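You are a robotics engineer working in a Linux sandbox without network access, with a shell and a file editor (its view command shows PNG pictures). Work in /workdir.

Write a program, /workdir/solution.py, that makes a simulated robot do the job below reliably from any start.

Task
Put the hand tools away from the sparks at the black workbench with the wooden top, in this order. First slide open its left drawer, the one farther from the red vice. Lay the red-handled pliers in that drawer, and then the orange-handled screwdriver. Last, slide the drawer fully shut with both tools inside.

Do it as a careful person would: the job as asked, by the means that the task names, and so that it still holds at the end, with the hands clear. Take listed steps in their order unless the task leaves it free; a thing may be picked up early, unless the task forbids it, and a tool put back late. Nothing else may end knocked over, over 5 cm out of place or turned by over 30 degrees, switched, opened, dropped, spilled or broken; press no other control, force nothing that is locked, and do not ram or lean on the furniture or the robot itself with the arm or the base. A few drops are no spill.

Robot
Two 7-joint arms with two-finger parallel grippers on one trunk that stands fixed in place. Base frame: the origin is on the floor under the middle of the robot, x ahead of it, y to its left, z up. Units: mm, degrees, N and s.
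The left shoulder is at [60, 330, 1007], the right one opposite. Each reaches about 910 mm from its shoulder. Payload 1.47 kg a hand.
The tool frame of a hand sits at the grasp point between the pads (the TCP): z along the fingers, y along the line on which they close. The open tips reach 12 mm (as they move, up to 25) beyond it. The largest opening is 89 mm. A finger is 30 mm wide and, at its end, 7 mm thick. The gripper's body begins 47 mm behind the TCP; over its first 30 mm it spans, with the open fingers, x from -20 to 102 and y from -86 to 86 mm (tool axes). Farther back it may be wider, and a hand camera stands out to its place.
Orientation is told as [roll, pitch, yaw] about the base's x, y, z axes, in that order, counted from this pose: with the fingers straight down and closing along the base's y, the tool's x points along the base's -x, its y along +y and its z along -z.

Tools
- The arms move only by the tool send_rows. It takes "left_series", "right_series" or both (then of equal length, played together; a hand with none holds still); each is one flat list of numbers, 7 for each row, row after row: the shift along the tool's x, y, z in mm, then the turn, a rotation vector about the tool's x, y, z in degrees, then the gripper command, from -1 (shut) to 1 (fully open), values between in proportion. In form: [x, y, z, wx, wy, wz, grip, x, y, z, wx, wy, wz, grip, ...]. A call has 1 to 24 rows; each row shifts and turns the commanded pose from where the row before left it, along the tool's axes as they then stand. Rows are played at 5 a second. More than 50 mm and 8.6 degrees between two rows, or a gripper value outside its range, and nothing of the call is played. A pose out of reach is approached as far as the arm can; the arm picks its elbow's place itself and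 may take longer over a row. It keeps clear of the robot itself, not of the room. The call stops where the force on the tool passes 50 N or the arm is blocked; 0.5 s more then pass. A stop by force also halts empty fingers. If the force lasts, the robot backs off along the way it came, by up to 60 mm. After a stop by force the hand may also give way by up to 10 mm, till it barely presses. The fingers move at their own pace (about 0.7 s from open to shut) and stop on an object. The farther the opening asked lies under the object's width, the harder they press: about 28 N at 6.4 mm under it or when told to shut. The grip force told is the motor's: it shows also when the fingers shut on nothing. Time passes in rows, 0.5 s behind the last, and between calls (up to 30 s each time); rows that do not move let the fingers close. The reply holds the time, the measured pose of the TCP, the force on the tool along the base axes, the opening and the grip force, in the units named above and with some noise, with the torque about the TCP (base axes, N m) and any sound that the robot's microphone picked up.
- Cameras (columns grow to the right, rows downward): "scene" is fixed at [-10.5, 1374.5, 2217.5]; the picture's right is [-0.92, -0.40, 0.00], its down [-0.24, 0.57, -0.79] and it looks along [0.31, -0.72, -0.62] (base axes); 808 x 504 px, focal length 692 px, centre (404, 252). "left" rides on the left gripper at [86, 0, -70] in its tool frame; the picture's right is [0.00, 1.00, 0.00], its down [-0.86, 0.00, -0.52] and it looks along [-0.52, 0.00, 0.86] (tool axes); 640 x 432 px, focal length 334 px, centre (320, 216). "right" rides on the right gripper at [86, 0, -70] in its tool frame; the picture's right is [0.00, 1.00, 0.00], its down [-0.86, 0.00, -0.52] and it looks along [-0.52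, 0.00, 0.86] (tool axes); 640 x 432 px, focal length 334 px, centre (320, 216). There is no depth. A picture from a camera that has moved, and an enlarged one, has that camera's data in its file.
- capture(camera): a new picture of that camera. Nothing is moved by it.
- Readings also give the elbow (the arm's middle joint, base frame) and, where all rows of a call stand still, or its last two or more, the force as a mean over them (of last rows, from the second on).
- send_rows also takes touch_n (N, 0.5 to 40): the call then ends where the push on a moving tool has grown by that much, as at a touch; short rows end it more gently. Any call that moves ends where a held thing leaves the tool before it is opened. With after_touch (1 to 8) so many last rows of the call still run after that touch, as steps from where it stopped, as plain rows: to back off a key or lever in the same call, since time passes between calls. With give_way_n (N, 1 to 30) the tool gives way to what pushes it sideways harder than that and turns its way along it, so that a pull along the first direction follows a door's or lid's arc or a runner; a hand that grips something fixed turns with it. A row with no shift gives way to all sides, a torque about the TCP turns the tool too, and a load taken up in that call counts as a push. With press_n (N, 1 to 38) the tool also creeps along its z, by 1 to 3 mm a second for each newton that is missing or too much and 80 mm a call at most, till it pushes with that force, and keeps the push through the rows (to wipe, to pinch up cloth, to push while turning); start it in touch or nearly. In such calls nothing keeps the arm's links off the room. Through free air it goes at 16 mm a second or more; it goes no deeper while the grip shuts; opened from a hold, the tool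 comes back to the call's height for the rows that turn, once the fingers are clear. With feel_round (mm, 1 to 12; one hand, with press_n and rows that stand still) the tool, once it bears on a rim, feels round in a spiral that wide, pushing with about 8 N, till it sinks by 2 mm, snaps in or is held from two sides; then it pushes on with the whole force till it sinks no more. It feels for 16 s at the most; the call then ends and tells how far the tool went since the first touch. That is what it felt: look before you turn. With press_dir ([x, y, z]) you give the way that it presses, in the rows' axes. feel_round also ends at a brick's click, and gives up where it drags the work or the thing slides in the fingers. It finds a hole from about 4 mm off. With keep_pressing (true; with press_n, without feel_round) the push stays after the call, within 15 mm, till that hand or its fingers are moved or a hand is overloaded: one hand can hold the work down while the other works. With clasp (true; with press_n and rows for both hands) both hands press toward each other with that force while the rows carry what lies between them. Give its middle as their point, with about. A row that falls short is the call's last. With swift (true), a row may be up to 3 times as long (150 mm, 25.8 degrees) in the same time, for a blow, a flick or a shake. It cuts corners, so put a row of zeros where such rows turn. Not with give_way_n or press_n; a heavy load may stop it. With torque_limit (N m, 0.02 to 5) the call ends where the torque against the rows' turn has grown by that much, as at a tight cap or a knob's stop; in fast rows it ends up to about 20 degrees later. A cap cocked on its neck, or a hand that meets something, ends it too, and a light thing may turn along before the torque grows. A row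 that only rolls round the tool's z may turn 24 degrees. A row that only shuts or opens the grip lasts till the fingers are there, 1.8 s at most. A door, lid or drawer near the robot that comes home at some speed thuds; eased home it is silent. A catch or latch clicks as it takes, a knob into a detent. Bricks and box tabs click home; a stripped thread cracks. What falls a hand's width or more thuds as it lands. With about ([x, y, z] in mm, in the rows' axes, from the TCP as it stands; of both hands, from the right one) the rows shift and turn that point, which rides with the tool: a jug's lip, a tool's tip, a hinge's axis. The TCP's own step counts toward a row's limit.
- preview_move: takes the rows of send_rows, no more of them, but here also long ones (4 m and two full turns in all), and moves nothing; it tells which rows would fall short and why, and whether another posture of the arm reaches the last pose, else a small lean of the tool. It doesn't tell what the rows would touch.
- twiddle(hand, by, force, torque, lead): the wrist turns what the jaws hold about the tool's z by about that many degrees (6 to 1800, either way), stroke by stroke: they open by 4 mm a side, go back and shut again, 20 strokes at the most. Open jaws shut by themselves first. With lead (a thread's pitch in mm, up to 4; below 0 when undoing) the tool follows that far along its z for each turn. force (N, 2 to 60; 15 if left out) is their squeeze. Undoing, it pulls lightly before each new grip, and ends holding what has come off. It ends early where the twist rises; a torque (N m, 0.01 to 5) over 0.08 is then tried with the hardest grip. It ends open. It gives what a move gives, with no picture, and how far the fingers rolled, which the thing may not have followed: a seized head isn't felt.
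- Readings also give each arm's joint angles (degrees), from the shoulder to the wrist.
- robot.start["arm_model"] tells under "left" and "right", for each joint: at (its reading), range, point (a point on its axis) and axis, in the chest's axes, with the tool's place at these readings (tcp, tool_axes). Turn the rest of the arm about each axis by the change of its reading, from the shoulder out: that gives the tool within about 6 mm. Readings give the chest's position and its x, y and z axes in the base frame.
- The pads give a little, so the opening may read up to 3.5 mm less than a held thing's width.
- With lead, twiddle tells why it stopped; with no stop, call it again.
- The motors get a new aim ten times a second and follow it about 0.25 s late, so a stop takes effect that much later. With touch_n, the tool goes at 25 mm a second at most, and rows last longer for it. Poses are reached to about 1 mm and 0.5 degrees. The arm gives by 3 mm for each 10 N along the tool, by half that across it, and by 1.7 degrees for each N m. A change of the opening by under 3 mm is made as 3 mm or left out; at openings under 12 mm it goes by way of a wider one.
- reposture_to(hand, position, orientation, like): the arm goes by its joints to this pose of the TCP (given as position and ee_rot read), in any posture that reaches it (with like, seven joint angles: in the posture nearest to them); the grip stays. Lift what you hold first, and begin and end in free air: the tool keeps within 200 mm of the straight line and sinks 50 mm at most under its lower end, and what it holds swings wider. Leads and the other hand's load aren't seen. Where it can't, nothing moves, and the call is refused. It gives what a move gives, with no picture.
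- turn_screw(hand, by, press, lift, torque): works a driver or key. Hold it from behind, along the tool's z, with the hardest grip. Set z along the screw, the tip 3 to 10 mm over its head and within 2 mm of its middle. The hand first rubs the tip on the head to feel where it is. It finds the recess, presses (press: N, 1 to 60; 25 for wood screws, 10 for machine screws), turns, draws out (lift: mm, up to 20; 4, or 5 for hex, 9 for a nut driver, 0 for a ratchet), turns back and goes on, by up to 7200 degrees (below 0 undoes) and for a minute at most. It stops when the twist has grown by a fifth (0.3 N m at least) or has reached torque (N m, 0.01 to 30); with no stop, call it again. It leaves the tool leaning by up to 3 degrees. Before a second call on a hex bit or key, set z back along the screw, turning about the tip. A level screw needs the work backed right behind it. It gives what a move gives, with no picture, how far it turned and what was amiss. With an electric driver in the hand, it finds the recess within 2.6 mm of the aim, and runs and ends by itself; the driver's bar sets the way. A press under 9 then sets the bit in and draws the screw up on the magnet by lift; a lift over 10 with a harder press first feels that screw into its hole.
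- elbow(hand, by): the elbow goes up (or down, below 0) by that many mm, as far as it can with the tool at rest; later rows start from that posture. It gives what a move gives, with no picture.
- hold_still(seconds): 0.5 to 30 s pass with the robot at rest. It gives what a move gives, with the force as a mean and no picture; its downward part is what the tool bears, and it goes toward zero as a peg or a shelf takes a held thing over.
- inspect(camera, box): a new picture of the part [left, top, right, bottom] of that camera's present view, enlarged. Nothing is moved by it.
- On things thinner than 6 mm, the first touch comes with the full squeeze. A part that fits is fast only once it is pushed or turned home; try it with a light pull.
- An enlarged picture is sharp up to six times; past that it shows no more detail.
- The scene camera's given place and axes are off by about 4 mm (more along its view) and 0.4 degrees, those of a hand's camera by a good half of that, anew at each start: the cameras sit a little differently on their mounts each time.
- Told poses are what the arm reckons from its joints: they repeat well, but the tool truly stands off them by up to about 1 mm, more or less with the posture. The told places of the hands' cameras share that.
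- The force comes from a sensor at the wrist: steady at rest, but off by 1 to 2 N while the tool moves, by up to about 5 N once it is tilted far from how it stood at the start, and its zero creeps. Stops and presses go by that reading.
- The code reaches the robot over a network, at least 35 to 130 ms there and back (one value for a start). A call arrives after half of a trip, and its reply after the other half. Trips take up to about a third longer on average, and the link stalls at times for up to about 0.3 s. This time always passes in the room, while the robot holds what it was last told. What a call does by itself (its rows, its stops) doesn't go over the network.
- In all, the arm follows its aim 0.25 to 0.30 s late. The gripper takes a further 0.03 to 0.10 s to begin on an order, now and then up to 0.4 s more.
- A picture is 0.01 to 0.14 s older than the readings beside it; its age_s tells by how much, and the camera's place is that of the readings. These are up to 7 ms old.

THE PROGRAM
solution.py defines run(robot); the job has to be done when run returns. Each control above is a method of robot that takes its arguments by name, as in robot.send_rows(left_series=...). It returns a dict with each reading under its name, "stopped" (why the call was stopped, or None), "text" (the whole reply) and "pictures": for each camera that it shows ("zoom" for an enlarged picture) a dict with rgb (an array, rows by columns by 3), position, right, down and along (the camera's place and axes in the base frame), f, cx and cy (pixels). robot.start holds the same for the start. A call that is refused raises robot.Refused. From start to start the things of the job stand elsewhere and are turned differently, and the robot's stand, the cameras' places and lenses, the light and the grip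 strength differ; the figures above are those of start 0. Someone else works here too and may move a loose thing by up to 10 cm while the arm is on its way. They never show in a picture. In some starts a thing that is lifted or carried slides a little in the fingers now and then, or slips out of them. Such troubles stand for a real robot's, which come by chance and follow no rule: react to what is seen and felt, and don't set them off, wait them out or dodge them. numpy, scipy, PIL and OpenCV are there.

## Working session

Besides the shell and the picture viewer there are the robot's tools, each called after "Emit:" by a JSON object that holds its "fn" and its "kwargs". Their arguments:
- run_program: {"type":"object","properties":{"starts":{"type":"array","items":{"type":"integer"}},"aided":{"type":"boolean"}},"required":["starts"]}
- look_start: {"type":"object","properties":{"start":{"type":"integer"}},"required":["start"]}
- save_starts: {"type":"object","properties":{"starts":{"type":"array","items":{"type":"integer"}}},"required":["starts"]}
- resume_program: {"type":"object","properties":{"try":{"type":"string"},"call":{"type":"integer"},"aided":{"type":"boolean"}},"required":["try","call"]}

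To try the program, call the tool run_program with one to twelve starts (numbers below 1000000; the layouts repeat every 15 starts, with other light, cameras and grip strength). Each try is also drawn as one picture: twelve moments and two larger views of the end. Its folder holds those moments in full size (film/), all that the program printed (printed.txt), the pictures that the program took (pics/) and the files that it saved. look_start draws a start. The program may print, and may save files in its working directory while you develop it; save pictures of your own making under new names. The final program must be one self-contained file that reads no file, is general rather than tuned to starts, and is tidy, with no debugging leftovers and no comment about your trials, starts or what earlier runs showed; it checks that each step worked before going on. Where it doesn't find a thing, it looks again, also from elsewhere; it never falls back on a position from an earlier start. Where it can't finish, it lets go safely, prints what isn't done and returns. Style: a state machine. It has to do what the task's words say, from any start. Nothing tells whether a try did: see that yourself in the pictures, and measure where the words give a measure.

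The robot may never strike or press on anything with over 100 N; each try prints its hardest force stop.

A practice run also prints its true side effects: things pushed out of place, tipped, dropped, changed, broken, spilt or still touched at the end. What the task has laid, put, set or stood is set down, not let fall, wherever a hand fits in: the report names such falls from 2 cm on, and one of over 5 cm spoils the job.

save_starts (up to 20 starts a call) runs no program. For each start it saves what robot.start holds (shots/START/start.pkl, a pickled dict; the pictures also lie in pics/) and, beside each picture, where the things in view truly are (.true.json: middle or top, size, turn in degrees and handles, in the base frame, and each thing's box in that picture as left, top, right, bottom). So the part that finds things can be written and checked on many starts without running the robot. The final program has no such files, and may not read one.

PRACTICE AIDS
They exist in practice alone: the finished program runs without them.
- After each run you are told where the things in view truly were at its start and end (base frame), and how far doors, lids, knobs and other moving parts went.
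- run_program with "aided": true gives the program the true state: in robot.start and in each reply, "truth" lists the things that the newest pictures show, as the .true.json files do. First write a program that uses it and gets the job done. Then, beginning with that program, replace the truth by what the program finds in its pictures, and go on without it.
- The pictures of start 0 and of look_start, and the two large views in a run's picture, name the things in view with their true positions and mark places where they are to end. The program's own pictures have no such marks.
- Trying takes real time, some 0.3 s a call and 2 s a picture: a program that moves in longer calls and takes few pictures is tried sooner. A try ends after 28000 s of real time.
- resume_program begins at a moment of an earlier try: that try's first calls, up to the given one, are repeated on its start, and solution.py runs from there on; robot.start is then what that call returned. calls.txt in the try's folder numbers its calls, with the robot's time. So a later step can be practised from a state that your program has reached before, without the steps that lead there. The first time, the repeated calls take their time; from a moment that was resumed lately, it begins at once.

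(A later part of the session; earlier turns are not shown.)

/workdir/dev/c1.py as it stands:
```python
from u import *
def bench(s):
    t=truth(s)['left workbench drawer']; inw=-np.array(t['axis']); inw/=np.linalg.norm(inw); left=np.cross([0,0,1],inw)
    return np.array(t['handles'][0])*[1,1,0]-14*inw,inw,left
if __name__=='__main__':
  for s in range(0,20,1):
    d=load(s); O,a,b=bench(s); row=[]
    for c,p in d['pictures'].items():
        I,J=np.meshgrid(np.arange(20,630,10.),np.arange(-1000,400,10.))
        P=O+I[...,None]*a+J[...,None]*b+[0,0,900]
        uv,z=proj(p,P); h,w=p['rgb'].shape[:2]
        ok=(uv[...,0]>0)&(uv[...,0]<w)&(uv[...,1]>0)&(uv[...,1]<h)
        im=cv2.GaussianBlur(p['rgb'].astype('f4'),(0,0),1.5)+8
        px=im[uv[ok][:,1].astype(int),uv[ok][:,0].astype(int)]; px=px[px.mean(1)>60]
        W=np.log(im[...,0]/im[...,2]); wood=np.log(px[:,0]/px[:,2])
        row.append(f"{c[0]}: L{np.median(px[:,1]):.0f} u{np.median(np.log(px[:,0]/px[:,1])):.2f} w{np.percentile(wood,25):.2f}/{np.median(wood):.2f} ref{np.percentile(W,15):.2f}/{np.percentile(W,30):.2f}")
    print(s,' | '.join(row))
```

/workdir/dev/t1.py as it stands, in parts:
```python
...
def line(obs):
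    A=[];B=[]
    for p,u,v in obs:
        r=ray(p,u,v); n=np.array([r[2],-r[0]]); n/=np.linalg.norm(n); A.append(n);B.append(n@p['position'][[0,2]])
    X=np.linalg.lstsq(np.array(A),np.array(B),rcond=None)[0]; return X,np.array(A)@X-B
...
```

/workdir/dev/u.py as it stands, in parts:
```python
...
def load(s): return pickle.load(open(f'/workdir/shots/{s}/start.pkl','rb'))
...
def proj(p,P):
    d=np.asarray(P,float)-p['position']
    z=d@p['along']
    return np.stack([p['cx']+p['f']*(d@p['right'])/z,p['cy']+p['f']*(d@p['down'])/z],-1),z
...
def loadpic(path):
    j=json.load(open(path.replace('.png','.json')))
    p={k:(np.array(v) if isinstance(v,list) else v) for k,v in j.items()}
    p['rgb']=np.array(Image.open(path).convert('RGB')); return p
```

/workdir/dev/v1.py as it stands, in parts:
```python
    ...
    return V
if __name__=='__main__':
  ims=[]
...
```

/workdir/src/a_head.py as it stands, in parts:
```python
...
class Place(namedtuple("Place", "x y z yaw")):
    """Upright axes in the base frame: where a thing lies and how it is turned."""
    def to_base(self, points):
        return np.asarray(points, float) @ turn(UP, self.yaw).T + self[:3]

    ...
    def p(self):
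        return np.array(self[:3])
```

```bash
cd /workdir && cat src/d_plan.py src/e_rig.py
```

```text
# ---------------------------------------------------------------- planning

LOOKOUT = np.array([0.0, -35, 0, 95, 0, 60, 0])
PLATE = np.array([[[-150, -450, 0], [150, 450, 740]], [[-170, -40, 740], [-90, 40, 1800]]], float)


def box_gap(balls, boxes):
    """The least distance between balls and boxes (pairs of corners)."""
    outside = np.maximum(boxes[:, 0] - balls[:, None, :3], balls[:, None, :3] - boxes[:, 1]).clip(min=0)
    return (np.linalg.norm(outside, axis=2) - balls[:, 3:]).min()


def ball_gap(first, second):
    return (np.linalg.norm(first[:, None, :3] - second[:, :3], axis=2) - first[:, 3:] - second[:, 3]).min()


def bench_boxes(pulled, headroom=0.0):
    """The bench in its own axes with the drawer pulled out so far, and headroom for the things on it."""
    face = FRONT_X - pulled
    return np.array([
        [[0, RIGHT_END, UNDERSIDE_Z], [TOP_DEPTH, LEFT_END, TOP_Z + headroom]],
        [[FRONT_X - 5, RIGHT_END, 0], [TOP_DEPTH, LEFT_END, UNDERSIDE_Z]],
        [[-130, RIGHT_END + 70, 760], [180, RIGHT_END + 280, 1080]],
        [[TOP_DEPTH, -3000, 0], [TOP_DEPTH + 500, 3000, 3000]],
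        [[face, -DRAWER_HALF, 730], [face + FRONT_THICKNESS, DRAWER_HALF, DRAWER_RIM_Z]],
        [[face, DRAWER_INNER_HALF, 730], [FRONT_X, DRAWER_HALF, DRAWER_RIM_Z]],
        [[face, -DRAWER_HALF, 730], [FRONT_X, -DRAWER_INNER_HALF, DRAWER_RIM_Z]],
        [[face, -DRAWER_HALF, 730], [FRONT_X, DRAWER_HALF, DRAWER_FLOOR_Z + headroom]],
        [[BAR_X - pulled - 6, -70, BAR_Z - 7], [face, 70, BAR_Z + 7]]], float)


class Planner:
    """Plays an arm's moves through beforehand, against the bench, the robot's stand and the other arm."""

    def __init__(self, arm, bench, pulled, other_balls):
        self.arm, self.bench, self.pulled, self.other = arm, bench, pulled, other_balls

    def clear(self, joints, opening, roaming=False, pulled=None):
        """At work the fingers may meet the bench and the hand come near it; roaming, all keeps well off."""
        fingers, hand, forearm, upper = self.arm.outline(joints, opening)
        front = np.vstack([fingers, hand])
        moving = np.vstack([front, forearm])
        if (ball_gap(front, np.vstack([self.arm.post(), upper])) < 5 or box_gap(moving, PLATE) < 10
                or ball_gap(np.vstack([moving, upper]), self.other) < 15):
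            return False
        if self.bench is None:
            return (front[:, 2] - front[:, 3]).min() > TOP_Z + 130
        balls = moving if roaming else np.vstack([hand, forearm])
        balls = np.c_[self.bench.to_local(balls[:, :3]), balls[:, 3]]
        boxes = bench_boxes(self.pulled if pulled is None else pulled, 60.0 if roaming else 0.0)
        return box_gap(balls, boxes) > (20 if roaming else 4)

    def trace(self, joints, poses, opening, pulled=None):
        """The joints after following straight legs through the poses, or None where that is not safe."""
        for pose in between(self.arm.forward(joints)[0], poses, 35, 12):
            after = self.arm.solve(pose, joints)
            if (after is None or np.abs(after - joints).max() > 30 or not self.arm.comfortable(after)
                    or not self.clear(after, opening, pulled=pulled)):
                return None
            joints = after
        return joints

    def route(self, start, goal, opening):
        """Joint angles to pass through on a free way from start to goal, or None."""
        def raised(joints):
            return np.r_[joints[0], LOOKOUT[1:4], joints[4:]]

        def free(first, second):
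            count = int(np.abs(second - first).max() / 3) + 2
            return all(self.clear(joints, opening, roaming=np.abs(joints - start).max() > 6)
                       for joints in np.linspace(first, second, count)[1:])

        middle = raised((start + goal) / 2)
        scatter = np.random.default_rng(0).normal(size=(60, 7)) * [35, 20, 25, 25, 50, 35, 50]
        detours = np.clip(middle + scatter, self.arm.low + 10, self.arm.high - 10)
        options = [[], [middle], [raised(goal)], [raised(start)], [raised(start), raised(goal)]]
        for vias in options + [[detour] for detour in detours]:
            stops = [start] + vias + [goal]
            if all(free(first, second) for first, second in zip(stops, stops[1:])):
                return stops[1:]
        return None

    def viewpoints(self, mount, target, direction, distance):
        """Postures in which the hand camera, mounted so on the tool, looks along direction at the target."""
        across = heading(self.bench.yaw + 90)
        found = []
        for roll in (0, 180, 25, -25, 155, -155, 55, -55, 125, -125):
            right = turn(direction, roll) @ (across - direction * (across @ direction))
            right /= np.linalg.norm(right)
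            camera = turn(right, -6) @ np.c_[right, np.cross(direction, right), direction]
            R = camera @ mount.R.T
            pose = Pose(target - distance * direction - R @ mount.p, R)
            found += [joints for joints in self.arm.postures(pose) if self.clear(joints, 89, roaming=True)]
            if found and roll in (180, -155):
                break
        return found


HANDLE_OPENING = 36.0
FLAT_TILT = 8.0
TILT_AT = 130.0

HandleGrip = namedtuple("HandleGrip", "side slant tilt")


def handle_pose(bench, grip, pulled, tilt, back=0.0):
    """The fingers above and below the handle's bar, tilted down round it and slanted along it."""
    R = (turn(UP, bench.yaw) @ turn((0, 1, 0), tilt) @ turn(UP, grip.slant)
         @ np.array([[0, 0, 1], [grip.side, 0, 0], [0, grip.side, 0]], float))
    back += 2 + 0.1 * (tilt + abs(grip.slant))
    return Pose(bench.to_base([BAR_X - pulled, 0, BAR_Z]) - back * R[:, 2], R)


def handle_approach(bench, grip, pulled):
    """The poses from free air to the handle. Under the top's overhang the hand has to lie flat."""
    tilt = grip.tilt if pulled > TILT_AT else FLAT_TILT
    before = handle_pose(bench, grip, pulled, tilt, back=50)
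    above = handle_pose(bench, grip, pulled, max(tilt, 40), back=50)
    room = np.clip(110 - pulled, 0, 70)
    return [shifted(above, (TOP_Z + 80 - above.p[2]) * UP - room * heading(bench.yaw)), before,
            handle_pose(bench, grip, pulled, tilt)]


def handle_stroke(bench, grip, start, end):
    """The (travel, tilt) pairs of a pull or push: the hand steepens once the handle is out in the open."""
    def tilt(pulled):
        return grip.tilt if pulled > TILT_AT else FLAT_TILT

    change = [(TILT_AT, tilt(start)), (TILT_AT, tilt(end))] if tilt(start) != tilt(end) else []
    return change + [(end, tilt(end))]


def plan_stroke(planners, start, ends):
    """Ways to slide the drawer from start to one of ends, the best first: planner, grip, end and first posture."""
    for end, (tilt, slant) in itertools.product(ends, sorted(
            itertools.product((FLAT_TILT, 30, 50), (0, -15, 15, -30, 30)), key=lambda c: c[0] + abs(c[1]))):
        for planner, side in itertools.product(planners, (1, -1)):
            grip = HandleGrip(side, slant, tilt)
            for joints in planner.arm.postures(handle_approach(planner.bench, grip, start)[0]):
                if planner.clear(joints, 89, roaming=True) and stroke_is_safe(planner, joints, grip, start, end):
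                    yield planner, grip, end, joints


def stroke_is_safe(planner, joints, grip, start, end):
    bench = planner.bench
    stroke = [handle_pose(bench, grip, *stage) for stage in handle_stroke(bench, grip, start, end)]
    for poses, pulled in ((handle_approach(bench, grip, start), start), (stroke, 0.0),
                          (handle_approach(bench, grip, end)[::-1], end)):
        joints = planner.trace(joints, poses, HANDLE_OPENING, pulled)
        if joints is None:
            return False
    return True


HOVER_Z = TOP_Z + 125

Grasp = namedtuple("Grasp", "facing skew pitch roll")
Carry = namedtuple("Carry", "slot swing early inside")


def tips_depth(R, opening):
    """How far the lowest corner of the finger tips lies below the TCP."""
    corners = patch((-15, 15), (-opening / 2 - 7, opening / 2 + 7), tip_reach(opening))
    return -(corners @ R[2]).min()


def grasp_opening(tool, grasp):
    return min(89.0, tool.opening + 0.6 * abs(grasp.skew))


def grasp_pose(tool, place, grasp, surface):
    """The fingers either side of a tool, their tips just clear of what it lies on as they shut."""
    R = hand_down(place.yaw + grasp.facing + grasp.skew, grasp.pitch, grasp.roll)
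    openings = np.linspace(np.mean(tool.widths), grasp_opening(tool, grasp), 4)
    z = surface + 2 + max(tips_depth(R, opening) for opening in openings)
    contact = R[:, 0] * -0.2 * grasp.pitch
    contact = contact + R[:, 2] * (surface + tool.axis_height - z - contact[2]) / R[2, 2]
    middle = place.to_base([tool.grip_at, 0, 0]) - contact
    return Pose(np.array([middle[0], middle[1], z]), R)


def as_gripped(tool, place, grasp):
    """Where a tool lies once the shutting fingers have squared it up."""
    yaw = place.yaw + grasp.skew
    return Place(*(place.to_base([tool.grip_at, 0, 0]) - tool.grip_at * heading(yaw)), yaw)


def draw_back(arm, point):
    """The step towards the shoulder that keeps a rising hand within reach."""
    outward = point - arm.shoulder
    return -np.clip(np.hypot(*outward[:2]) - 610, 0, 55) * heading(bearing(outward))


def way_up(planner, pose):
    """The poses from a hand on the top or in the drawer up into free air."""
    back = draw_back(planner.arm, pose.p)
    if pose.p[2] > TOP_Z:
        return [shifted(pose, max(0.0, HOVER_Z - pose.p[2]) * UP + back)]
    return [shifted(pose, (TOP_Z + 30 - pose.p[2]) * UP), shifted(pose, (HOVER_Z - pose.p[2]) * UP + back)]


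def grasp_approach(planner, tool, pose):
    """The poses from free air to a grasp; the last but one has the finger tips just above the tool."""
    near = shifted(pose, -(2 * tool.axis_height + 8) / -pose.R[2, 2] * pose.R[:, 2])
    return way_up(planner, near)[::-1] + [near, pose]


def carry_path(planner, tool, place, carry, held, surface, height):
    """The poses from a grasp, over the top and then over the drawer only, down to the drawer's floor."""
    bench = planner.bench
    anchor = place.to_base([tool.grip_at, 0, 0]) * [1, 1, 0] + surface * UP
    start = bench.to_local(anchor)
    slot = np.array([(FRONT_X + FRONT_THICKNESS - planner.pulled) / 2, carry.slot, TOP_Z + height])
    slot -= heading(place.yaw + carry.swing - bench.yaw) * (np.mean(tool.ends) - tool.grip_at)
    if surface < TOP_Z:
        lifted = edge = start + 15 * UP
        slot[2] = lifted[2]
    else:
        lifted = bench.to_local(anchor + height * UP + min(1.0, height / 80) * draw_back(planner.arm, anchor))
        lifted[0] = max(lifted[0], min(start[0], 30))
        edge = lifted if abs(lifted[1]) < 200 else np.array([carry.inside, 200 * np.sign(lifted[1]), lifted[2]])

    def pose_at(point, swing):
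        R = turn(UP, swing)
        return Pose(bench.to_base(point) + R @ (held.p - anchor), R @ held.R)

    part_way = carry.early * carry.swing
    poses = [pose_at(start + 10 * UP, 0), pose_at(lifted, 0)]
    for first, second, swings in ((lifted, edge, (0, part_way)), (edge, slot, (part_way, carry.swing))):
        poses += [pose_at(first + part * (second - first), np.interp(part, (0, 1), swings))
                  for part in (0.25, 0.5, 0.75, 1)]
    return poses + [pose_at([slot[0], slot[1], DRAWER_FLOOR_Z], carry.swing)]


def plan_carry(planner, joints, tool, place, surface, slots, height):
    """The poses of a carry that the arm can make from the grasp that it has at these joints, or None."""
    held = planner.arm.forward(joints)[0]
    square = [wrap(planner.bench.yaw + side - place.yaw) for side in (90, -90)]
    swings = sorted((abs(swing + lap) + 5 * abs(askew), swing + lap + askew)
                    for swing in square for lap in (-360, 0, 360) for askew in (0, -20, 20)
                    if abs(joints[6] - planner.arm.sense * (swing + lap)) < 230 and abs(swing + lap) < 270)
    for (_, swing), slot in itertools.product(swings, slots):
        end = carry_path(planner, tool, place, Carry(slot, swing, 0, 0), held, surface, height)[-1]
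        if not any(planner.clear(posture, tool.opening) for posture in planner.arm.postures(end)):
            continue
        for early, inside in ((0.5, 80), (0, 80), (0.5, 30), (0, 30), (1, 30)):
            poses = carry_path(planner, tool, place, Carry(slot, swing, early, inside), held, surface, height)
            if planner.trace(joints, poses + way_up(planner, poses[-1]), tool.opening) is not None:
                return poses
    return None


def plan_pick(planners, tool, place, surface, slots, height):
    """Ways to take a tool to the drawer, the squarest grasp first: planner, grasp and first posture."""
    styles = sorted(itertools.product(tool.skews, range(0, 49, 8), tool.rolls),
                    key=lambda style: abs(style[0]) + style[1] + 2.5 * abs(style[2]))
    for style, planner, facing in itertools.product(styles, planners, (0, 180)):
        grasp = Grasp(facing, *style)
        poses = grasp_approach(planner, tool, grasp_pose(tool, place, grasp, surface))
        if not all(planner.arm.within_reach(pose) for pose in poses):
            continue
        for first in planner.arm.postures(poses[0]):
            joints = planner.trace(first, poses, grasp_opening(tool, grasp))
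            if (joints is not None and planner.clear(first, 89, roaming=True)
                    and plan_carry(planner, joints, tool, as_gripped(tool, place, grasp), surface, slots, height)):
                yield planner, grasp, first


def plan_rake(planners, tool, place):
    """Ways to draw a tool that lies too far off nearer with shut fingers: planner, poses and first posture."""
    middle = place.to_base([tool.grip_at, 0, 0]) * [1, 1, 0] + (TOP_Z + 3) * UP
    for pitch, planner in itertools.product(range(16, 65, 8), planners):
        outward = heading(bearing(middle - planner.arm.shoulder))
        across = heading(place.yaw + 90)
        across *= np.sign(across @ outward)
        stroke = min(60.0, planner.bench.to_local(middle)[0] - 55)
        R = hand_down(bearing(outward), pitch)
        gap = 10 + 2 * tool.axis_height * np.tan(np.radians(pitch))
        behind = Pose(middle + (np.mean(tool.widths) / 2 + gap) * across - R @ [-15, 0, tip_reach(0)], R)
        end = shifted(behind, -(gap + stroke) * across)
        above = shifted(behind, (2 * tool.axis_height + 8) * UP)
        poses = way_up(planner, above) + [above, behind, end, shifted(end, 8 * across + 20 * UP)]
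        for first in planner.arm.postures(poses[0]):
            if stroke > 10 and planner.trace(first, poses + way_up(planner, poses[-1]), 0.0) is not None:
                yield planner, poses, first


# ---------------------------------------------------------------- driving the robot

LEVEL = np.diag([-1.0, 1.0, -1.0])


class Rig:
    """The robot's controls in terms of poses in the base frame, and its latest readings."""

    def __init__(self, robot):
        self.robot = robot
        self.readings = dict(robot.start)
        self.arms = [Arm(robot.start, name) for name in ("left", "right")]
        self.aims = {arm.name: self.pose(arm) for arm in self.arms}
        self.grips = {arm.name: self.opening(arm) for arm in self.arms}
        pictures = robot.start["pictures"]
        self.casts = {camera: colour_cast(picture) for camera, picture in pictures.items()}
        self.mounts = {}
        for arm in self.arms:
            picture, tool = pictures[arm.name], self.pose(arm)
            self.mounts[arm.name] = Pose((picture["position"] - tool.p) @ tool.R,
                                         tool.R.T @ np.c_[picture["right"], picture["down"], picture["along"]])

    def pose(self, arm):
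        turned = Rotation.from_euler("xyz", self.readings[arm.name + "_ee_rot"], degrees=True)
        return Pose(np.array(self.readings[arm.name + "_position"], float), turned.as_matrix() @ LEVEL)

    def joints(self, arm):
        return np.array(self.readings[arm.name + "_joint angles"], float)

    def opening(self, arm):
        return self.readings[arm.name + "_opening"]

    def force(self, arm):
        return np.array(self.readings[arm.name + "_force"], float)

    def balls(self, arms):
        return np.vstack([balls for arm in arms
                          for balls in arm.outline(self.joints(arm), self.opening(arm)) + (arm.post(),)])

    def other(self, arm):
        return [each for each in self.arms if each is not arm]

    def view_of(self, camera, picture):
        carrier = next((arm for arm in self.arms if arm.name == camera), None)
        hand = carrier and (self.pose(carrier), self.opening(carrier))
        return View(picture, self.casts[camera], self.balls(self.other(carrier)), hand)

    def look(self, camera):
        return self.view_of(camera, self.robot.capture(camera=camera)["pictures"][camera])

    def _play(self, arm, rows, **options):
        grip = float(np.clip(self.grips[arm.name] / 44.5 - 1, -1, 1))
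        series = [float(value) for row in rows for value in (*row, grip)]
        reply = self.robot.send_rows(**{arm.name + "_series": series}, **options)
        self.readings.update(reply)
        return reply["stopped"]

    def set_grip(self, arm, opening):
        self.grips[arm.name] = opening
        self._play(arm, [np.zeros(6)])

    def feel(self, arm, poses, step=5.0, swing=4.0, **options):
        """Follow straight legs through the poses; why the arm stopped on the way, or None."""
        path = between(self.aims[arm.name], poses, step, swing)
        for first in range(0, len(path), 24):
            rows = []
            for pose in path[first:first + 24]:
                aim = self.aims[arm.name]
                rows.append([*((pose.p - aim.p) @ aim.R),
                             *Rotation.from_matrix(aim.R.T @ pose.R).as_rotvec(degrees=True)])
                self.aims[arm.name] = pose
            stopped = self._play(arm, rows, **options)
            if not stopped and np.linalg.norm(self.pose(arm).p - self.aims[arm.name].p) > 12:
                stopped = "the hand fell short of its aim"
            if stopped:
                self.aims[arm.name] = self.pose(arm)
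                return stopped
        return None

    def move(self, arm, poses, step=30.0, swing=7.0, **options):
        stopped = self.feel(arm, poses, step, swing, **options)
        if stopped:
            raise Trouble(stopped)

    def reposture(self, arm, goal):
        """Go straight in the joints, in stretches short enough for the tool not to swing wide."""
        start = self.joints(arm)
        count = int(np.ceil((np.abs(goal - start) / [50, 35, 50, 45, 70, 60, 150]).max()))
        for joints in np.linspace(start, goal, count + 1)[1:]:
            pose = arm.forward(joints)[0]
            orientation = Rotation.from_matrix(pose.R @ LEVEL).as_euler("xyz", degrees=True)
            try:
                reply = self.robot.reposture_to(hand=arm.name, position=pose.p.tolist(),
                                                orientation=orientation.tolist(), like=joints.tolist())
            except self.robot.Refused as refusal:
                raise Trouble(f"the arm cannot go that way ({refusal})") from None
            self.readings.update(reply)
            if reply["stopped"] or np.linalg.norm(self.pose(arm).p - pose.p) > 12:
                self.aims[arm.name] = self.pose(arm)
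                raise Trouble(reply["stopped"] or "the arm did not arrive")
            self.aims[arm.name] = pose
```

```bash
cd /workdir && cat src/f_job.py; cat dev/trace.py dev/u.py dev/lib.py build.sh
```

```text
# ---------------------------------------------------------------- the job

PULLS = (300, 280, 260)
OPEN_ENOUGH = 245
SLOTS = (-125.0, 125.0)
CARRY_HEIGHT = 85.0


class Job:
    """The state machine. Each state is a method that returns the next one, or None at the end."""

    def __init__(self, robot):
        self.rig = Rig(robot)
        self.bench = None
        self.pulled = 0.0
        self.shut_at = 0.0
        self.inside = {}
        self.tool = self.place = self.surface = None
        self.arm = self.grasp = self.carry_poses = None
        self.holding = False
        self.opened = self.shut = False
        self.visits = Counter()

    def run(self):
        state = self.survey
        while state:
            name = state.__name__
            self.visits[name] += 1
            if self.visits[name] > 12:
                state = self.give_up
                continue
            try:
                state = state()
            except Trouble as trouble:
                print(f"{name}: {trouble}")
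                state = self.recover

    # ---- getting about

    def planner(self, arm):
        return Planner(arm, self.bench, self.pulled, self.rig.balls(self.rig.other(arm)))

    def lookout(self, arm, aside=0.0):
        """A raised posture from which the hand camera overlooks this arm's half of the bench."""
        towards = bearing(self.bench.to_base([250, 300 * arm.side - 200, 0]) - arm.shoulder) if self.bench else 0.0
        return np.r_[arm.sense * (towards + aside), LOOKOUT[1:]]

    def planners(self, target):
        """A planner for each arm, the nearer first, with the other arm taken to be at its lookout."""
        def parked(arm):
            return np.vstack(arm.outline(self.lookout(arm), 89) + (arm.post(),))

        arms = sorted(self.rig.arms, key=lambda arm: np.linalg.norm(arm.shoulder - target))
        return [Planner(arm, self.bench, self.pulled, parked(*self.rig.other(arm))) for arm in arms]

    def travel(self, arm, goal):
        if np.abs(self.rig.joints(arm) - goal).max() > 1.5:
            stops = self.planner(arm).route(self.rig.joints(arm), goal, self.rig.opening(arm))
            if stops is None:
                raise Trouble("no free way for the arm")
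            for stop in stops:
                self.rig.reposture(arm, stop)

    def bring(self, arm, goals):
        """Park the other arm and take this one to a posture."""
        other, = self.rig.other(arm)
        if np.abs(self.rig.joints(other) - self.lookout(other)).max() > 10:
            self.travel(other, self.lookout(other))
        self.travel(arm, goals)

    def park(self):
        for arm in sorted(self.rig.arms, key=lambda arm: arm is not self.arm):
            self.travel(arm, self.lookout(arm))

    def views_of(self, target, angles, distance):
        """Pictures of a point in the bench's axes, one from each (lean towards the bench, turn to its left)."""
        target = self.bench.to_base(target)
        for lean, slant in angles:
            direction = turn(UP, self.bench.yaw + slant) @ turn((0, 1, 0), -lean) @ -UP
            choices = [(np.abs(joints - self.rig.joints(planner.arm)).sum() + 150 * (planner.arm is not self.arm),
                        planner.arm, joints) for planner in self.planners(target)
                       for joints in planner.viewpoints(self.rig.mounts[planner.arm.name], target, direction, distance)]
            for _, arm, joints in sorted(choices, key=lambda choice: choice[0])[:3]:
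                try:
                    self.bring(arm, joints)
                except Trouble:
                    continue
                self.arm = arm
                self.rig.set_grip(arm, 89.0)
                yield self.rig.look(arm.name)
                break

    # ---- finding the bench and its drawer

    def survey(self):
        rig = self.rig
        views = [rig.look(camera) for camera in rig.casts]
        score, bench = find_bench(views)
        self.bench = bench if score > 0.35 else None
        for aside in (0, -35, 35):
            for arm in rig.arms:
                self.travel(arm, self.lookout(arm, aside))
            views += [rig.look(camera) for camera in rig.casts]
            score, bench = find_bench(views)
            if score > 0.65:
                self.bench = bench
                return self.find_drawer
        raise Trouble("the workbench is not to be seen")

    def find_drawer(self):
        """The top's front edge gives the drawer's way; the handle next to the top's left end is the one wanted."""
        for view in self.views_of([BAR_X, 0, BAR_Z], ((45, 0), (40, 20), (40, -20), (55, 0), (35, 0)), 380):
            bench = find_front_edge(view, self.bench)
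            handle = find_handle(view, bench, 0, 100) if bench else None
            if handle is not None and abs(handle[0] - BAR_X) < 15:
                self.bench = Place(*bench.to_base([(handle[0] - BAR_X) / 2, handle[1], 0]), bench.yaw)
                return self.open_drawer
        raise Trouble("the left drawer's handle is not to be seen")

    # ---- sliding the drawer

    def slide(self, ends):
        """Take the handle, slide the drawer to one of ends and let go. True if it came up against its stop."""
        rig, bench = self.rig, self.bench
        plans = plan_stroke(self.planners(bench.to_base([-self.pulled, 0, BAR_Z])), self.pulled, ends)
        for planner, grip, end, joints in itertools.islice(plans, self.visits["recover"] % 2, 6):
            try:
                self.bring(planner.arm, joints)
                break
            except Trouble:
                continue
        else:
            raise Trouble("the handle is out of reach")
        self.arm = arm = planner.arm
        approach = handle_approach(bench, grip, self.pulled)
        rig.set_grip(arm, HANDLE_OPENING)
        rig.move(arm, approach[1:2], step=20)
        try:
            rig.feel(arm, approach[2:], touch_n=6)
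            self.take_handle()
            for travel, tilt in handle_stroke(bench, grip, self.pulled, end):
                pose = handle_pose(bench, grip, travel, tilt)
                if abs(travel - self.pulled) < 1:
                    rig.set_grip(arm, 22.0)
                    rig.move(arm, [pose], swing=5)
                    self.take_handle()
                elif self.draw_handle(pose, travel):
                    return True
            return False
        finally:
            rig.set_grip(arm, HANDLE_OPENING)
            here = rig.aims[arm.name]
            rig.move(arm, [shifted(here, -50 * here.R[:, 2])], step=12)
            rig.move(arm, handle_approach(bench, grip, self.pulled)[:1], step=20)

    def take_handle(self):
        self.rig.set_grip(self.arm, 0.0)
        if not 6 < self.rig.opening(self.arm) < 18:
            raise Trouble("the fingers did not close on the handle")

    def draw_handle(self, pose, travel):
        """Move the held handle along the runners to this travel. True if the drawer stopped short of it."""
        rig, arm, inward = self.rig, self.arm, heading(self.bench.yaw)
        held = rig.pose(arm).p
        rig.move(arm, [Pose(held, rig.aims[arm.name].R)])
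        stopped = rig.feel(arm, [Pose(held + (self.pulled - travel) * inward, rig.aims[arm.name].R)], touch_n=22)
        self.pulled -= (rig.pose(arm).p - held) @ inward
        if rig.opening(arm) < 6:
            raise Trouble("the handle slipped from the fingers")
        return bool(stopped)

    def open_drawer(self):
        self.slide(PULLS)
        return self.check_drawer

    def check_drawer(self):
        """Look into the drawer: how far it is out and which tools lie in it decide what comes next."""
        expected = set(self.inside)
        self.inside, handle = {}, None
        middle = [(FRONT_X - self.pulled) / 2, 0, DRAWER_FLOOR_Z]
        for view in self.views_of(middle, ((10, 0), (18, 40), (18, -40), (0, 0)), 440):
            found = find_handle(view, self.bench, self.pulled, 40)
            handle = handle if found is None else found
            for tool in TOOLS:
                fit = find_tool(view, tool, self.bench, (FRONT_X - self.pulled, 120),
                                (-DRAWER_INNER_HALF, DRAWER_INNER_HALF), DRAWER_FLOOR_Z)
                if fit:
                    self.inside[tool.name] = fit[1]
            if handle is not None and expected <= set(self.inside):
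                break
        if handle is None:
            raise Trouble("the drawer's handle is not where it was left")
        if abs(BAR_X - handle[0] - self.pulled) > 10:
            self.pulled = BAR_X - handle[0]
        if self.pulled < OPEN_ENOUGH and len(self.inside) < len(TOOLS):
            return self.open_drawer
        self.opened = True
        self.tool = next((tool for tool in TOOLS if tool.name not in self.inside), None)
        return self.look_for_tool if self.tool else self.shut_drawer

    def shut_drawer(self):
        home = self.slide((-8,))
        if not (home and self.pulled < 6):
            raise Trouble(f"the drawer stands {self.pulled:.0f} mm open")
        self.pulled = 0.0
        return self.check_shut

    def check_shut(self):
        for view in self.views_of([BAR_X, 0, BAR_Z], ((45, 0), (40, 20), (40, -20)), 380):
            bench = find_front_edge(view, self.bench)
            handle = find_handle(view, bench, 0, 60) if bench else None
            if handle is not None:
                if handle[0] < BAR_X - 10:
                    self.pulled = BAR_X - handle[0]
                    return self.shut_drawer
                self.shut = True
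                return self.finish
        raise Trouble("the shut drawer is not to be seen")

    # ---- putting a tool away

    def on_top(self, view):
        return find_tool(view, self.tool, self.bench, (-40, TOP_DEPTH), (RIGHT_END, LEFT_END + 20), TOP_Z)

    def look_for_tool(self):
        self.park()
        fits = [fit for fit in (self.on_top(self.rig.look(camera)) for camera in self.rig.casts) if fit]
        for y in (-150, 150, -450, -750):
            if not fits:
                fits = [fit for fit in map(self.on_top, self.views_of([200, y, TOP_Z], ((25, 0),), 420)) if fit]
        if not fits:
            raise Trouble(f"the {self.tool.name} cannot be seen")
        self.place, self.surface = max(fits)[1], TOP_Z
        return self.reach_for_tool

    def free_slots(self):
        taken = [self.bench.to_local(place.p)[1] for name, place in self.inside.items() if name != self.tool.name]
        if taken:
            return [max(SLOTS, key=lambda slot: abs(slot - taken[0]))]
        return sorted(SLOTS, key=lambda slot: abs(slot - self.bench.to_local(self.place.p)[1]))

    def sight_tool(self):
        """Find the tool anew with the working hand's camera. True if it lies about where it was thought to."""
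        x, y, _ = self.bench.to_local(self.place.p)
        fit = find_tool(self.rig.look(self.arm.name), self.tool, self.bench,
                        (x - 220, x + 220), (y - 220, y + 220), self.surface)
        if fit is None:
            raise Trouble(f"the {self.tool.name} cannot be seen from the hand")
        before, self.place = self.place, fit[1]
        return np.linalg.norm(before.p - self.place.p) < 20 and abs(wrap(before.yaw - self.place.yaw)) < 10

    def reach_for_tool(self):
        plans = plan_pick(self.planners(self.place.p), self.tool, self.place, self.surface,
                          self.free_slots(), CARRY_HEIGHT)
        for planner, grasp, joints in itertools.islice(plans, 6):
            try:
                self.bring(planner.arm, joints)
            except Trouble:
                continue
            self.arm, self.grasp = planner.arm, grasp
            self.rig.set_grip(self.arm, grasp_opening(self.tool, grasp))
            return self.take_tool if self.sight_tool() else self.reach_for_tool
        return self.rake_tool

    def rake_tool(self):
        for planner, poses, joints in itertools.islice(plan_rake(self.planners(self.place.p), self.tool, self.place), 1):
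            self.bring(planner.arm, joints)
            self.arm = planner.arm
            if self.sight_tool():
                self.rig.set_grip(self.arm, 0.0)
                self.rig.move(self.arm, poses[1:2], step=20)
                self.rig.move(self.arm, poses[2:], step=5, touch_n=10)
                self.rise()
                return self.look_for_tool
            return self.reach_for_tool
        raise Trouble(f"the {self.tool.name} cannot be reached")

    def take_tool(self):
        rig, arm, tool, grasp = self.rig, self.arm, self.tool, self.grasp
        planner, opening = self.planner(arm), grasp_opening(tool, grasp)
        approach = grasp_approach(planner, tool, grasp_pose(tool, self.place, grasp, self.surface))
        if planner.trace(rig.joints(arm), approach[1:], opening) is None:
            return self.reach_for_tool
        rig.move(arm, approach[1:-1], step=20)
        if not self.sight_tool():
            self.rise()
            return self.reach_for_tool
        near, pose = grasp_approach(planner, tool, grasp_pose(tool, self.place, grasp, self.surface))[-2:]
        rig.move(arm, [near], step=10)
        if rig.feel(arm, [shifted(pose, -4 * -pose.R[:, 2])], step=3, touch_n=3) \
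                and rig.pose(arm).p[2] > pose.p[2] + 3:
            raise Trouble("the fingers met something on their way down")
        rig.move(arm, [pose])
        rig.set_grip(arm, 0.0)
        if not tool.widths[0] < rig.opening(arm) < tool.widths[1]:
            raise Trouble(f"the fingers did not close on the {tool.name}")
        self.carry_poses = plan_carry(planner, rig.joints(arm), tool, as_gripped(tool, self.place, grasp),
                                      self.surface, self.free_slots(), CARRY_HEIGHT)
        if self.carry_poses is None:
            raise Trouble(f"no way to the drawer with the {tool.name} held so")
        self.holding = True
        return self.carry_tool

    def check_hold(self):
        if self.rig.opening(self.arm) < self.tool.widths[0] - 15:
            self.holding = False
            raise Trouble(f"the {self.tool.name} slipped from the fingers")

    def carry_tool(self):
        rig, arm, poses = self.rig, self.arm, self.carry_poses
        over = shifted(poses[-1], min(30.0, poses[-2].p[2] - poses[-1].p[2]) * UP)
        for legs, step in ((poses[:2], 12), (poses[2:-1] + [over], 22)):
            stopped = rig.feel(arm, legs, step=step, swing=7)
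            self.check_hold()
            if stopped:
                raise Trouble(stopped)
        return self.lay_tool

    def lay_tool(self):
        rig, arm, rest = self.rig, self.arm, self.carry_poses[-1]
        self.set_down(rest.p[2])
        self.check_hold()
        if rig.pose(arm).p[2] > rest.p[2] + 18:
            raise Trouble(f"the {self.tool.name} came down on something")
        self.let_go()
        self.inside[self.tool.name] = None
        return self.check_drawer

    def set_down(self, rest_z):
        """Lower the held tool till it bears; one that hangs askew is pressed a little more to bring it level."""
        for push in (2.5, 6.0):
            here = self.rig.aims[self.arm.name]
            if here.p[2] > rest_z + 4:
                self.rig.feel(self.arm, [shifted(here, (rest_z - 3 - here.p[2]) * UP)], step=4, touch_n=push)

    def let_go(self):
        self.rig.set_grip(self.arm, min(89.0, max(self.rig.opening(self.arm) + 18, self.rig.grips[self.arm.name])))
        self.holding = False
        self.rise()

    def rise(self):
        here = self.rig.aims[self.arm.name]
        self.rig.move(self.arm, [shifted(here, -15 * here.R[:, 2])], step=8)
        self.rig.move(self.arm, way_up(self.planner(self.arm), self.rig.aims[self.arm.name]), step=25)

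    # ---- ending and getting out of trouble

    def recover(self):
        if self.arm and self.tool and self.rig.pose(self.arm).p[2] < HOVER_Z - 10:
            if self.holding:
                self.set_down(DRAWER_FLOOR_Z + 20)
            self.let_go()
        if not self.opened and self.pulled < 20:
            return self.survey
        return self.check_drawer if self.pulled > 100 or self.tool or not self.opened else self.check_shut

    def give_up(self):
        undone = ([] if self.opened else ["opening the drawer"]) \
            + [f"laying the {tool.name} in the drawer" for tool in TOOLS if tool.name not in self.inside] \
            + ([] if self.shut else ["shutting the drawer"])
        print("Not done: " + ", ".join(undone) + ".")
        return None

    def finish(self):
        self.park()
        print("Both tools are in the left drawer, and it is shut.")
        return None


def run(robot):
    Job(robot).run()


# ---- development tracing
np.set_printoptions(precision=1,suppress=True,linewidth=200)
import functools, time as _t
def _wrap(cls,name,fmt):
    f=getattr(cls,name)
    @functools.wraps(f)
    def g(*a,**k):
        r=f(*a,**k); s=fmt(r,*a,**k)
        if s: print(s)
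        return r
    setattr(cls,name,g)
def _st(name):
    f=getattr(Job,name)
    @functools.wraps(f)
    def g(self):
        print(f"== {name} t={self.rig.readings['time_s']} pulled={self.pulled:.1f} arm={self.arm and self.arm.name}"+(f" {self.grasp}" if name=='take_tool' else '')+(f" bench={np.array(self.bench)}" if name in('find_drawer','open_drawer') else ''))
        return f(self)
    setattr(Job,name,g)
for _n in 'survey find_drawer open_drawer check_drawer shut_drawer check_shut look_for_tool reach_for_tool rake_tool take_tool carry_tool lay_tool recover'.split():
    if hasattr(Job,_n): _st(_n)
def _pl(r,s,arm,rows,**k):
    extra=[l for l in s.readings['text'].split('\n') if not l.startswith(('left_','right_','chest','time_s','left joints','right joints','stopped in','stops so'))]
    return f"   rows {arm.name[0]} n={len(rows)} {k or ''} p={s.pose(arm).p} err={s.pose(arm).p-s.aims[arm.name].p} F={s.force(arm)} w={s.opening(arm)} q={s.joints(arm).round().astype(int)} {(r or '')[:90]} {extra or ''}"
_wrap(Rig,'_play',_pl)
_wrap(Rig,'reposture',lambda r,s,arm,goal:f"   post {arm.name[0]} p={s.pose(arm).p} q={s.joints(arm).round().astype(int)} dq={np.abs(s.joints(arm)-goal).max():.1f}")
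def _fn(name,fmt):
    f=globals()[name]
    def g(*a,**k):
        r=f(*a,**k); print('   '+name,fmt(r,*a)); return r
    globals()[name]=g
_fn('find_tool',lambda r,v,t,*a:f"{t.name} z{a[-1]:.0f} "+(f"{r[0]:.2f} {np.array(r[1])}" if r else '-'))
_fn('find_bench',lambda r,*a:f"{r[0]:.2f} {np.array(r[1])}")
_fn('find_front_edge',lambda r,*a:f"{np.array(r)}")
_fn('find_handle',lambda r,*a:f"{r}")
import pickle, json, numpy as np, cv2
from PIL import Image
def load(s): return pickle.load(open(f'/workdir/shots/{s}/start.pkl','rb'))
def truth(s):
    T={}
    for c in ['scene','left','right']:
        for t in json.load(open(f'/workdir/shots/{s}/pics/000_{c}.true.json'))['things']: T[t['name']]=t
    return T
def proj(p,P):
    d=np.asarray(P,float)-p['position']
    z=d@p['along']
    return np.stack([p['cx']+p['f']*(d@p['right'])/z,p['cy']+p['f']*(d@p['down'])/z],-1),z
def ray(p,u,v):
    return np.array(p['along'])+(u-p['cx'])/p['f']*np.array(p['right'])+(v-p['cy'])/p['f']*np.array(p['down'])
def hit(p,u,v,z):
    r=ray(p,u,v); return p['position']+r*(z-p['position'][2])/r[2]
def ortho(p,x0,x1,y0,y1,z,res):
    xs=np.arange(x1,x0,-res); ys=np.arange(y1,y0,-res)
    X,Y=np.meshgrid(xs,ys,indexing='ij')
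    uv,d=proj(p,np.stack([X,Y,np.full_like(X,z)],-1).astype(float))
    uv[d<=0]=-10
    return cv2.remap(p['rgb'],(uv[...,0]-.5).astype('f4'),(uv[...,1]-.5).astype('f4'),cv2.INTER_LINEAR)
def loadpic(path):
    j=json.load(open(path.replace('.png','.json')))
    p={k:(np.array(v) if isinstance(v,list) else v) for k,v in j.items()}
    p['rgb']=np.array(Image.open(path).convert('RGB')); return p
import time,sys
from u import *
from c1 import bench as tb
exec(''.join(open('/workdir/src/'+f).read() for f in ('a_head.py','b_arm.py','c_vision.py','d_plan.py')))
np.set_printoptions(precision=1,suppress=True,linewidth=170)
def setup(s,pulled,B=None):
    d=load(s); O,a,b=tb(s); B=B or Place(*O,bearing(a))
    arms={h:Arm(d,h) for h in ('left','right')}
    park={h:np.r_[a.sense*bearing(B.to_base([250,-200+250*a.side,0])-a.shoulder),LOOKOUT[1:]] for h,a in arms.items()}
    balls={h:np.vstack(a.outline(park[h],89)+(a.post(),)) for h,a in arms.items()}
    return B,park,[Planner(arms[h],B,pulled,balls['left' if h=='right' else 'right']) for h in arms]
def toolplace(s,tool):
    n,off=('pliers',[0,4,0]) if tool is PLIERS else ('cross screwdriver',[-52,2,0])
    T=truth(s); P=Place(*T[n]['centre'],T[n]['yaw']); return Place(*P.to_base(off),P.yaw)
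#!/bin/bash
cd /workdir; cat src/a_head.py src/b_arm.py src/c_vision.py src/d_plan.py src/e_rig.py src/f_job.py > solution.py
for f in "$@"; do cat dev/$f.py >> solution.py; done
python3 -m py_compile solution.py && wc -l solution.py
```

```bash
cd /workdir && R=runs/005_start0/pics; python3 dev/mont.py 2 1 $R/047_right.png $R/049_right.png $R/055_right.png $R/103_right.png; cat dev/mont.py
```

```text
import sys, numpy as np
from PIL import Image
cols=int(sys.argv[1]); sc=float(sys.argv[2])
ims=[Image.open(f).convert('RGB') for f in sys.argv[3:]]
ims=[i.resize((int(i.width*sc),int(i.height*sc)),Image.LANCZOS) for i in ims]
w=max(i.width for i in ims); h=max(i.height for i in ims)
M=Image.new('RGB',(w*cols,h*((len(ims)+cols-1)//cols)))
for k,i in enumerate(ims): M.paste(i,(k%cols*w,k//cols*h))
M.save('/workdir/pics/m.png')
```

View /workdir/pics/m.png

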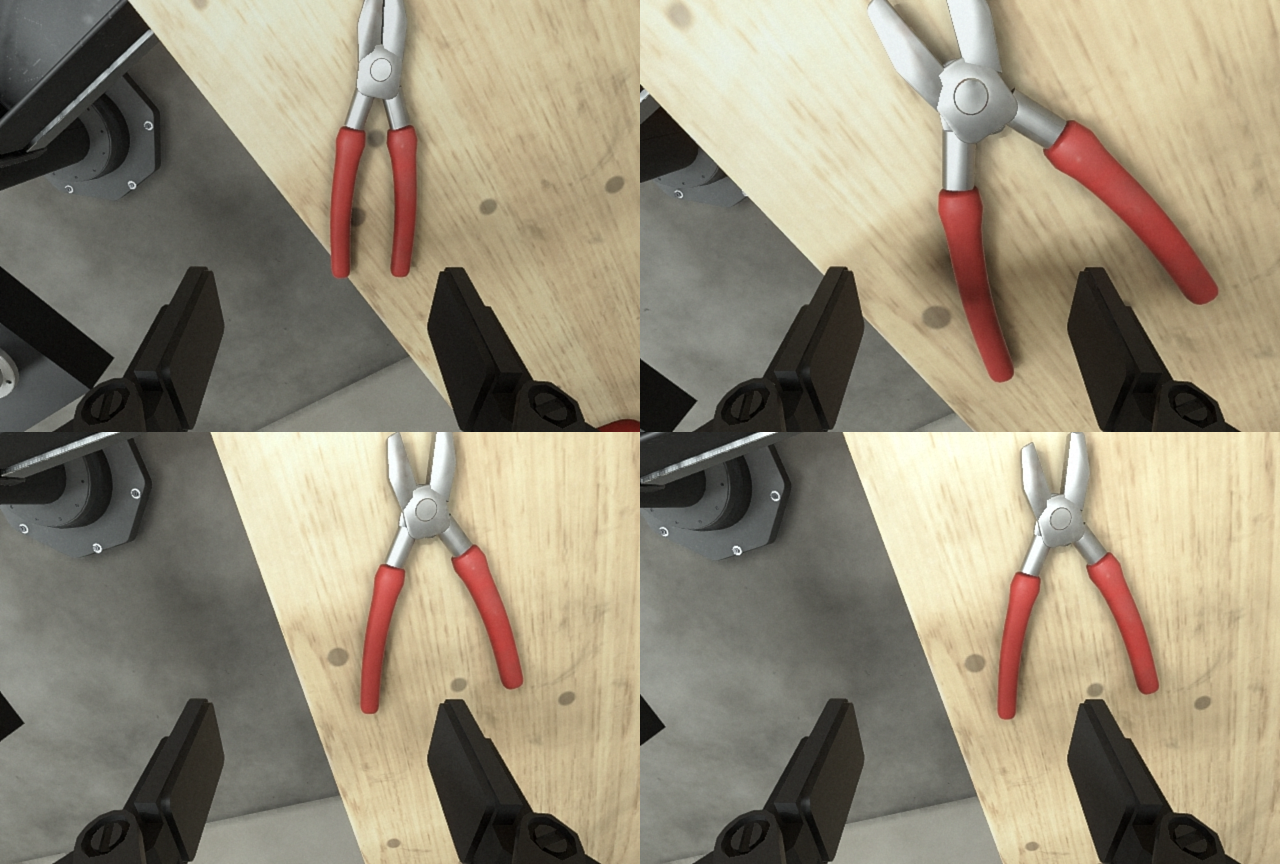

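```bash
cd /workdir/dev && cat > h1.py <<'E'
from lib import *
def local_ortho(p,place,x0,x1,y0,y1,res):
    xs=np.arange(x0,x1,res); ys=np.arange(y1,y0,-res)
    X,Y=np.meshgrid(xs,ys)
    uv,d=proj(p,place.to_base(np.stack([X,Y,0*X],-1)))
    im=cv2.remap(p['rgb'],(uv[...,0]-.5).astype('f4'),(uv[...,1]-.5).astype('f4'),cv2.INTER_LINEAR)
    for x in range(int(x0/20)*20,int(x1),20):
        c=int((x-x0)/res); cv2.line(im,(c,0),(c,im.shape[0]),(0,0,255) if x==0 else (0,160,160),1); cv2.putText(im,str(x),(c+2,12),0,.4,(0,0,255))
    for y in range(int(y0/20)*20,int(y1),20):
        r=int((y1-y)/res); cv2.line(im,(0,r),(im.shape[1],r),(0,0,255) if y==0 else (0,160,160),1); cv2.putText(im,str(y),(2,r-2),0,.4,(0,0,255))
    return im
if __name__=='__main__':
    R='/workdir/runs/005_start0/pics/'
    a=local_ortho(loadpic(R+'047_right.png'),Place(712.6,-359.1,909,57),-110,110,-60,60,.25)
    b=local_ortho(loadpic(R+'103_right.png'),Place(748,-356,909,87),-110,110,-60,60,.25)
    Image.fromarray(np.vstack([a,b])).save('/workdir/pics/m.png')
E
python3 h1.py; cat /workdir/shots/0/pics/000_scene.true.json | python3 -c "
import json,sys
j=json.load(sys.stdin)
for t in j['things']: print(t)
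print([k for k in j])"
```

```text
{'name': 'left workbench drawer', 'centre': [845.0, 129.0, 778.0], 'handles': [[663.0, 129.0, 798.0]], 'moves': 'slides', 'axis': [-1.0, 0.0, 0.0], 'now': 0.0, 'shut_open': [0.0, 415.0], 'box': [295, 283, 396, 430]}
{'name': 'pliers', 'centre': [718.0, -360.0, 908.0], 'size': [173.0, 40.0, 16.0], 'yaw': 56.0, 'tilt': 1, 'foot_top_z': [898.0, 917.0], 'handles': [[689.0, -390.0, 907.0]], 'box': [392, 202, 433, 224]}
{'name': 'cross screwdriver', 'centre': [737.0, -2.0, 915.0], 'size': [204.0, 34.0, 31.0], 'yaw': 149.0, 'tilt': 0, 'foot_top_z': [900.0, 931.0], 'handles': [[785.0, -31.0, 915.0]], 'box': [338, 253, 378, 296]}
['time_s', 'things']
```

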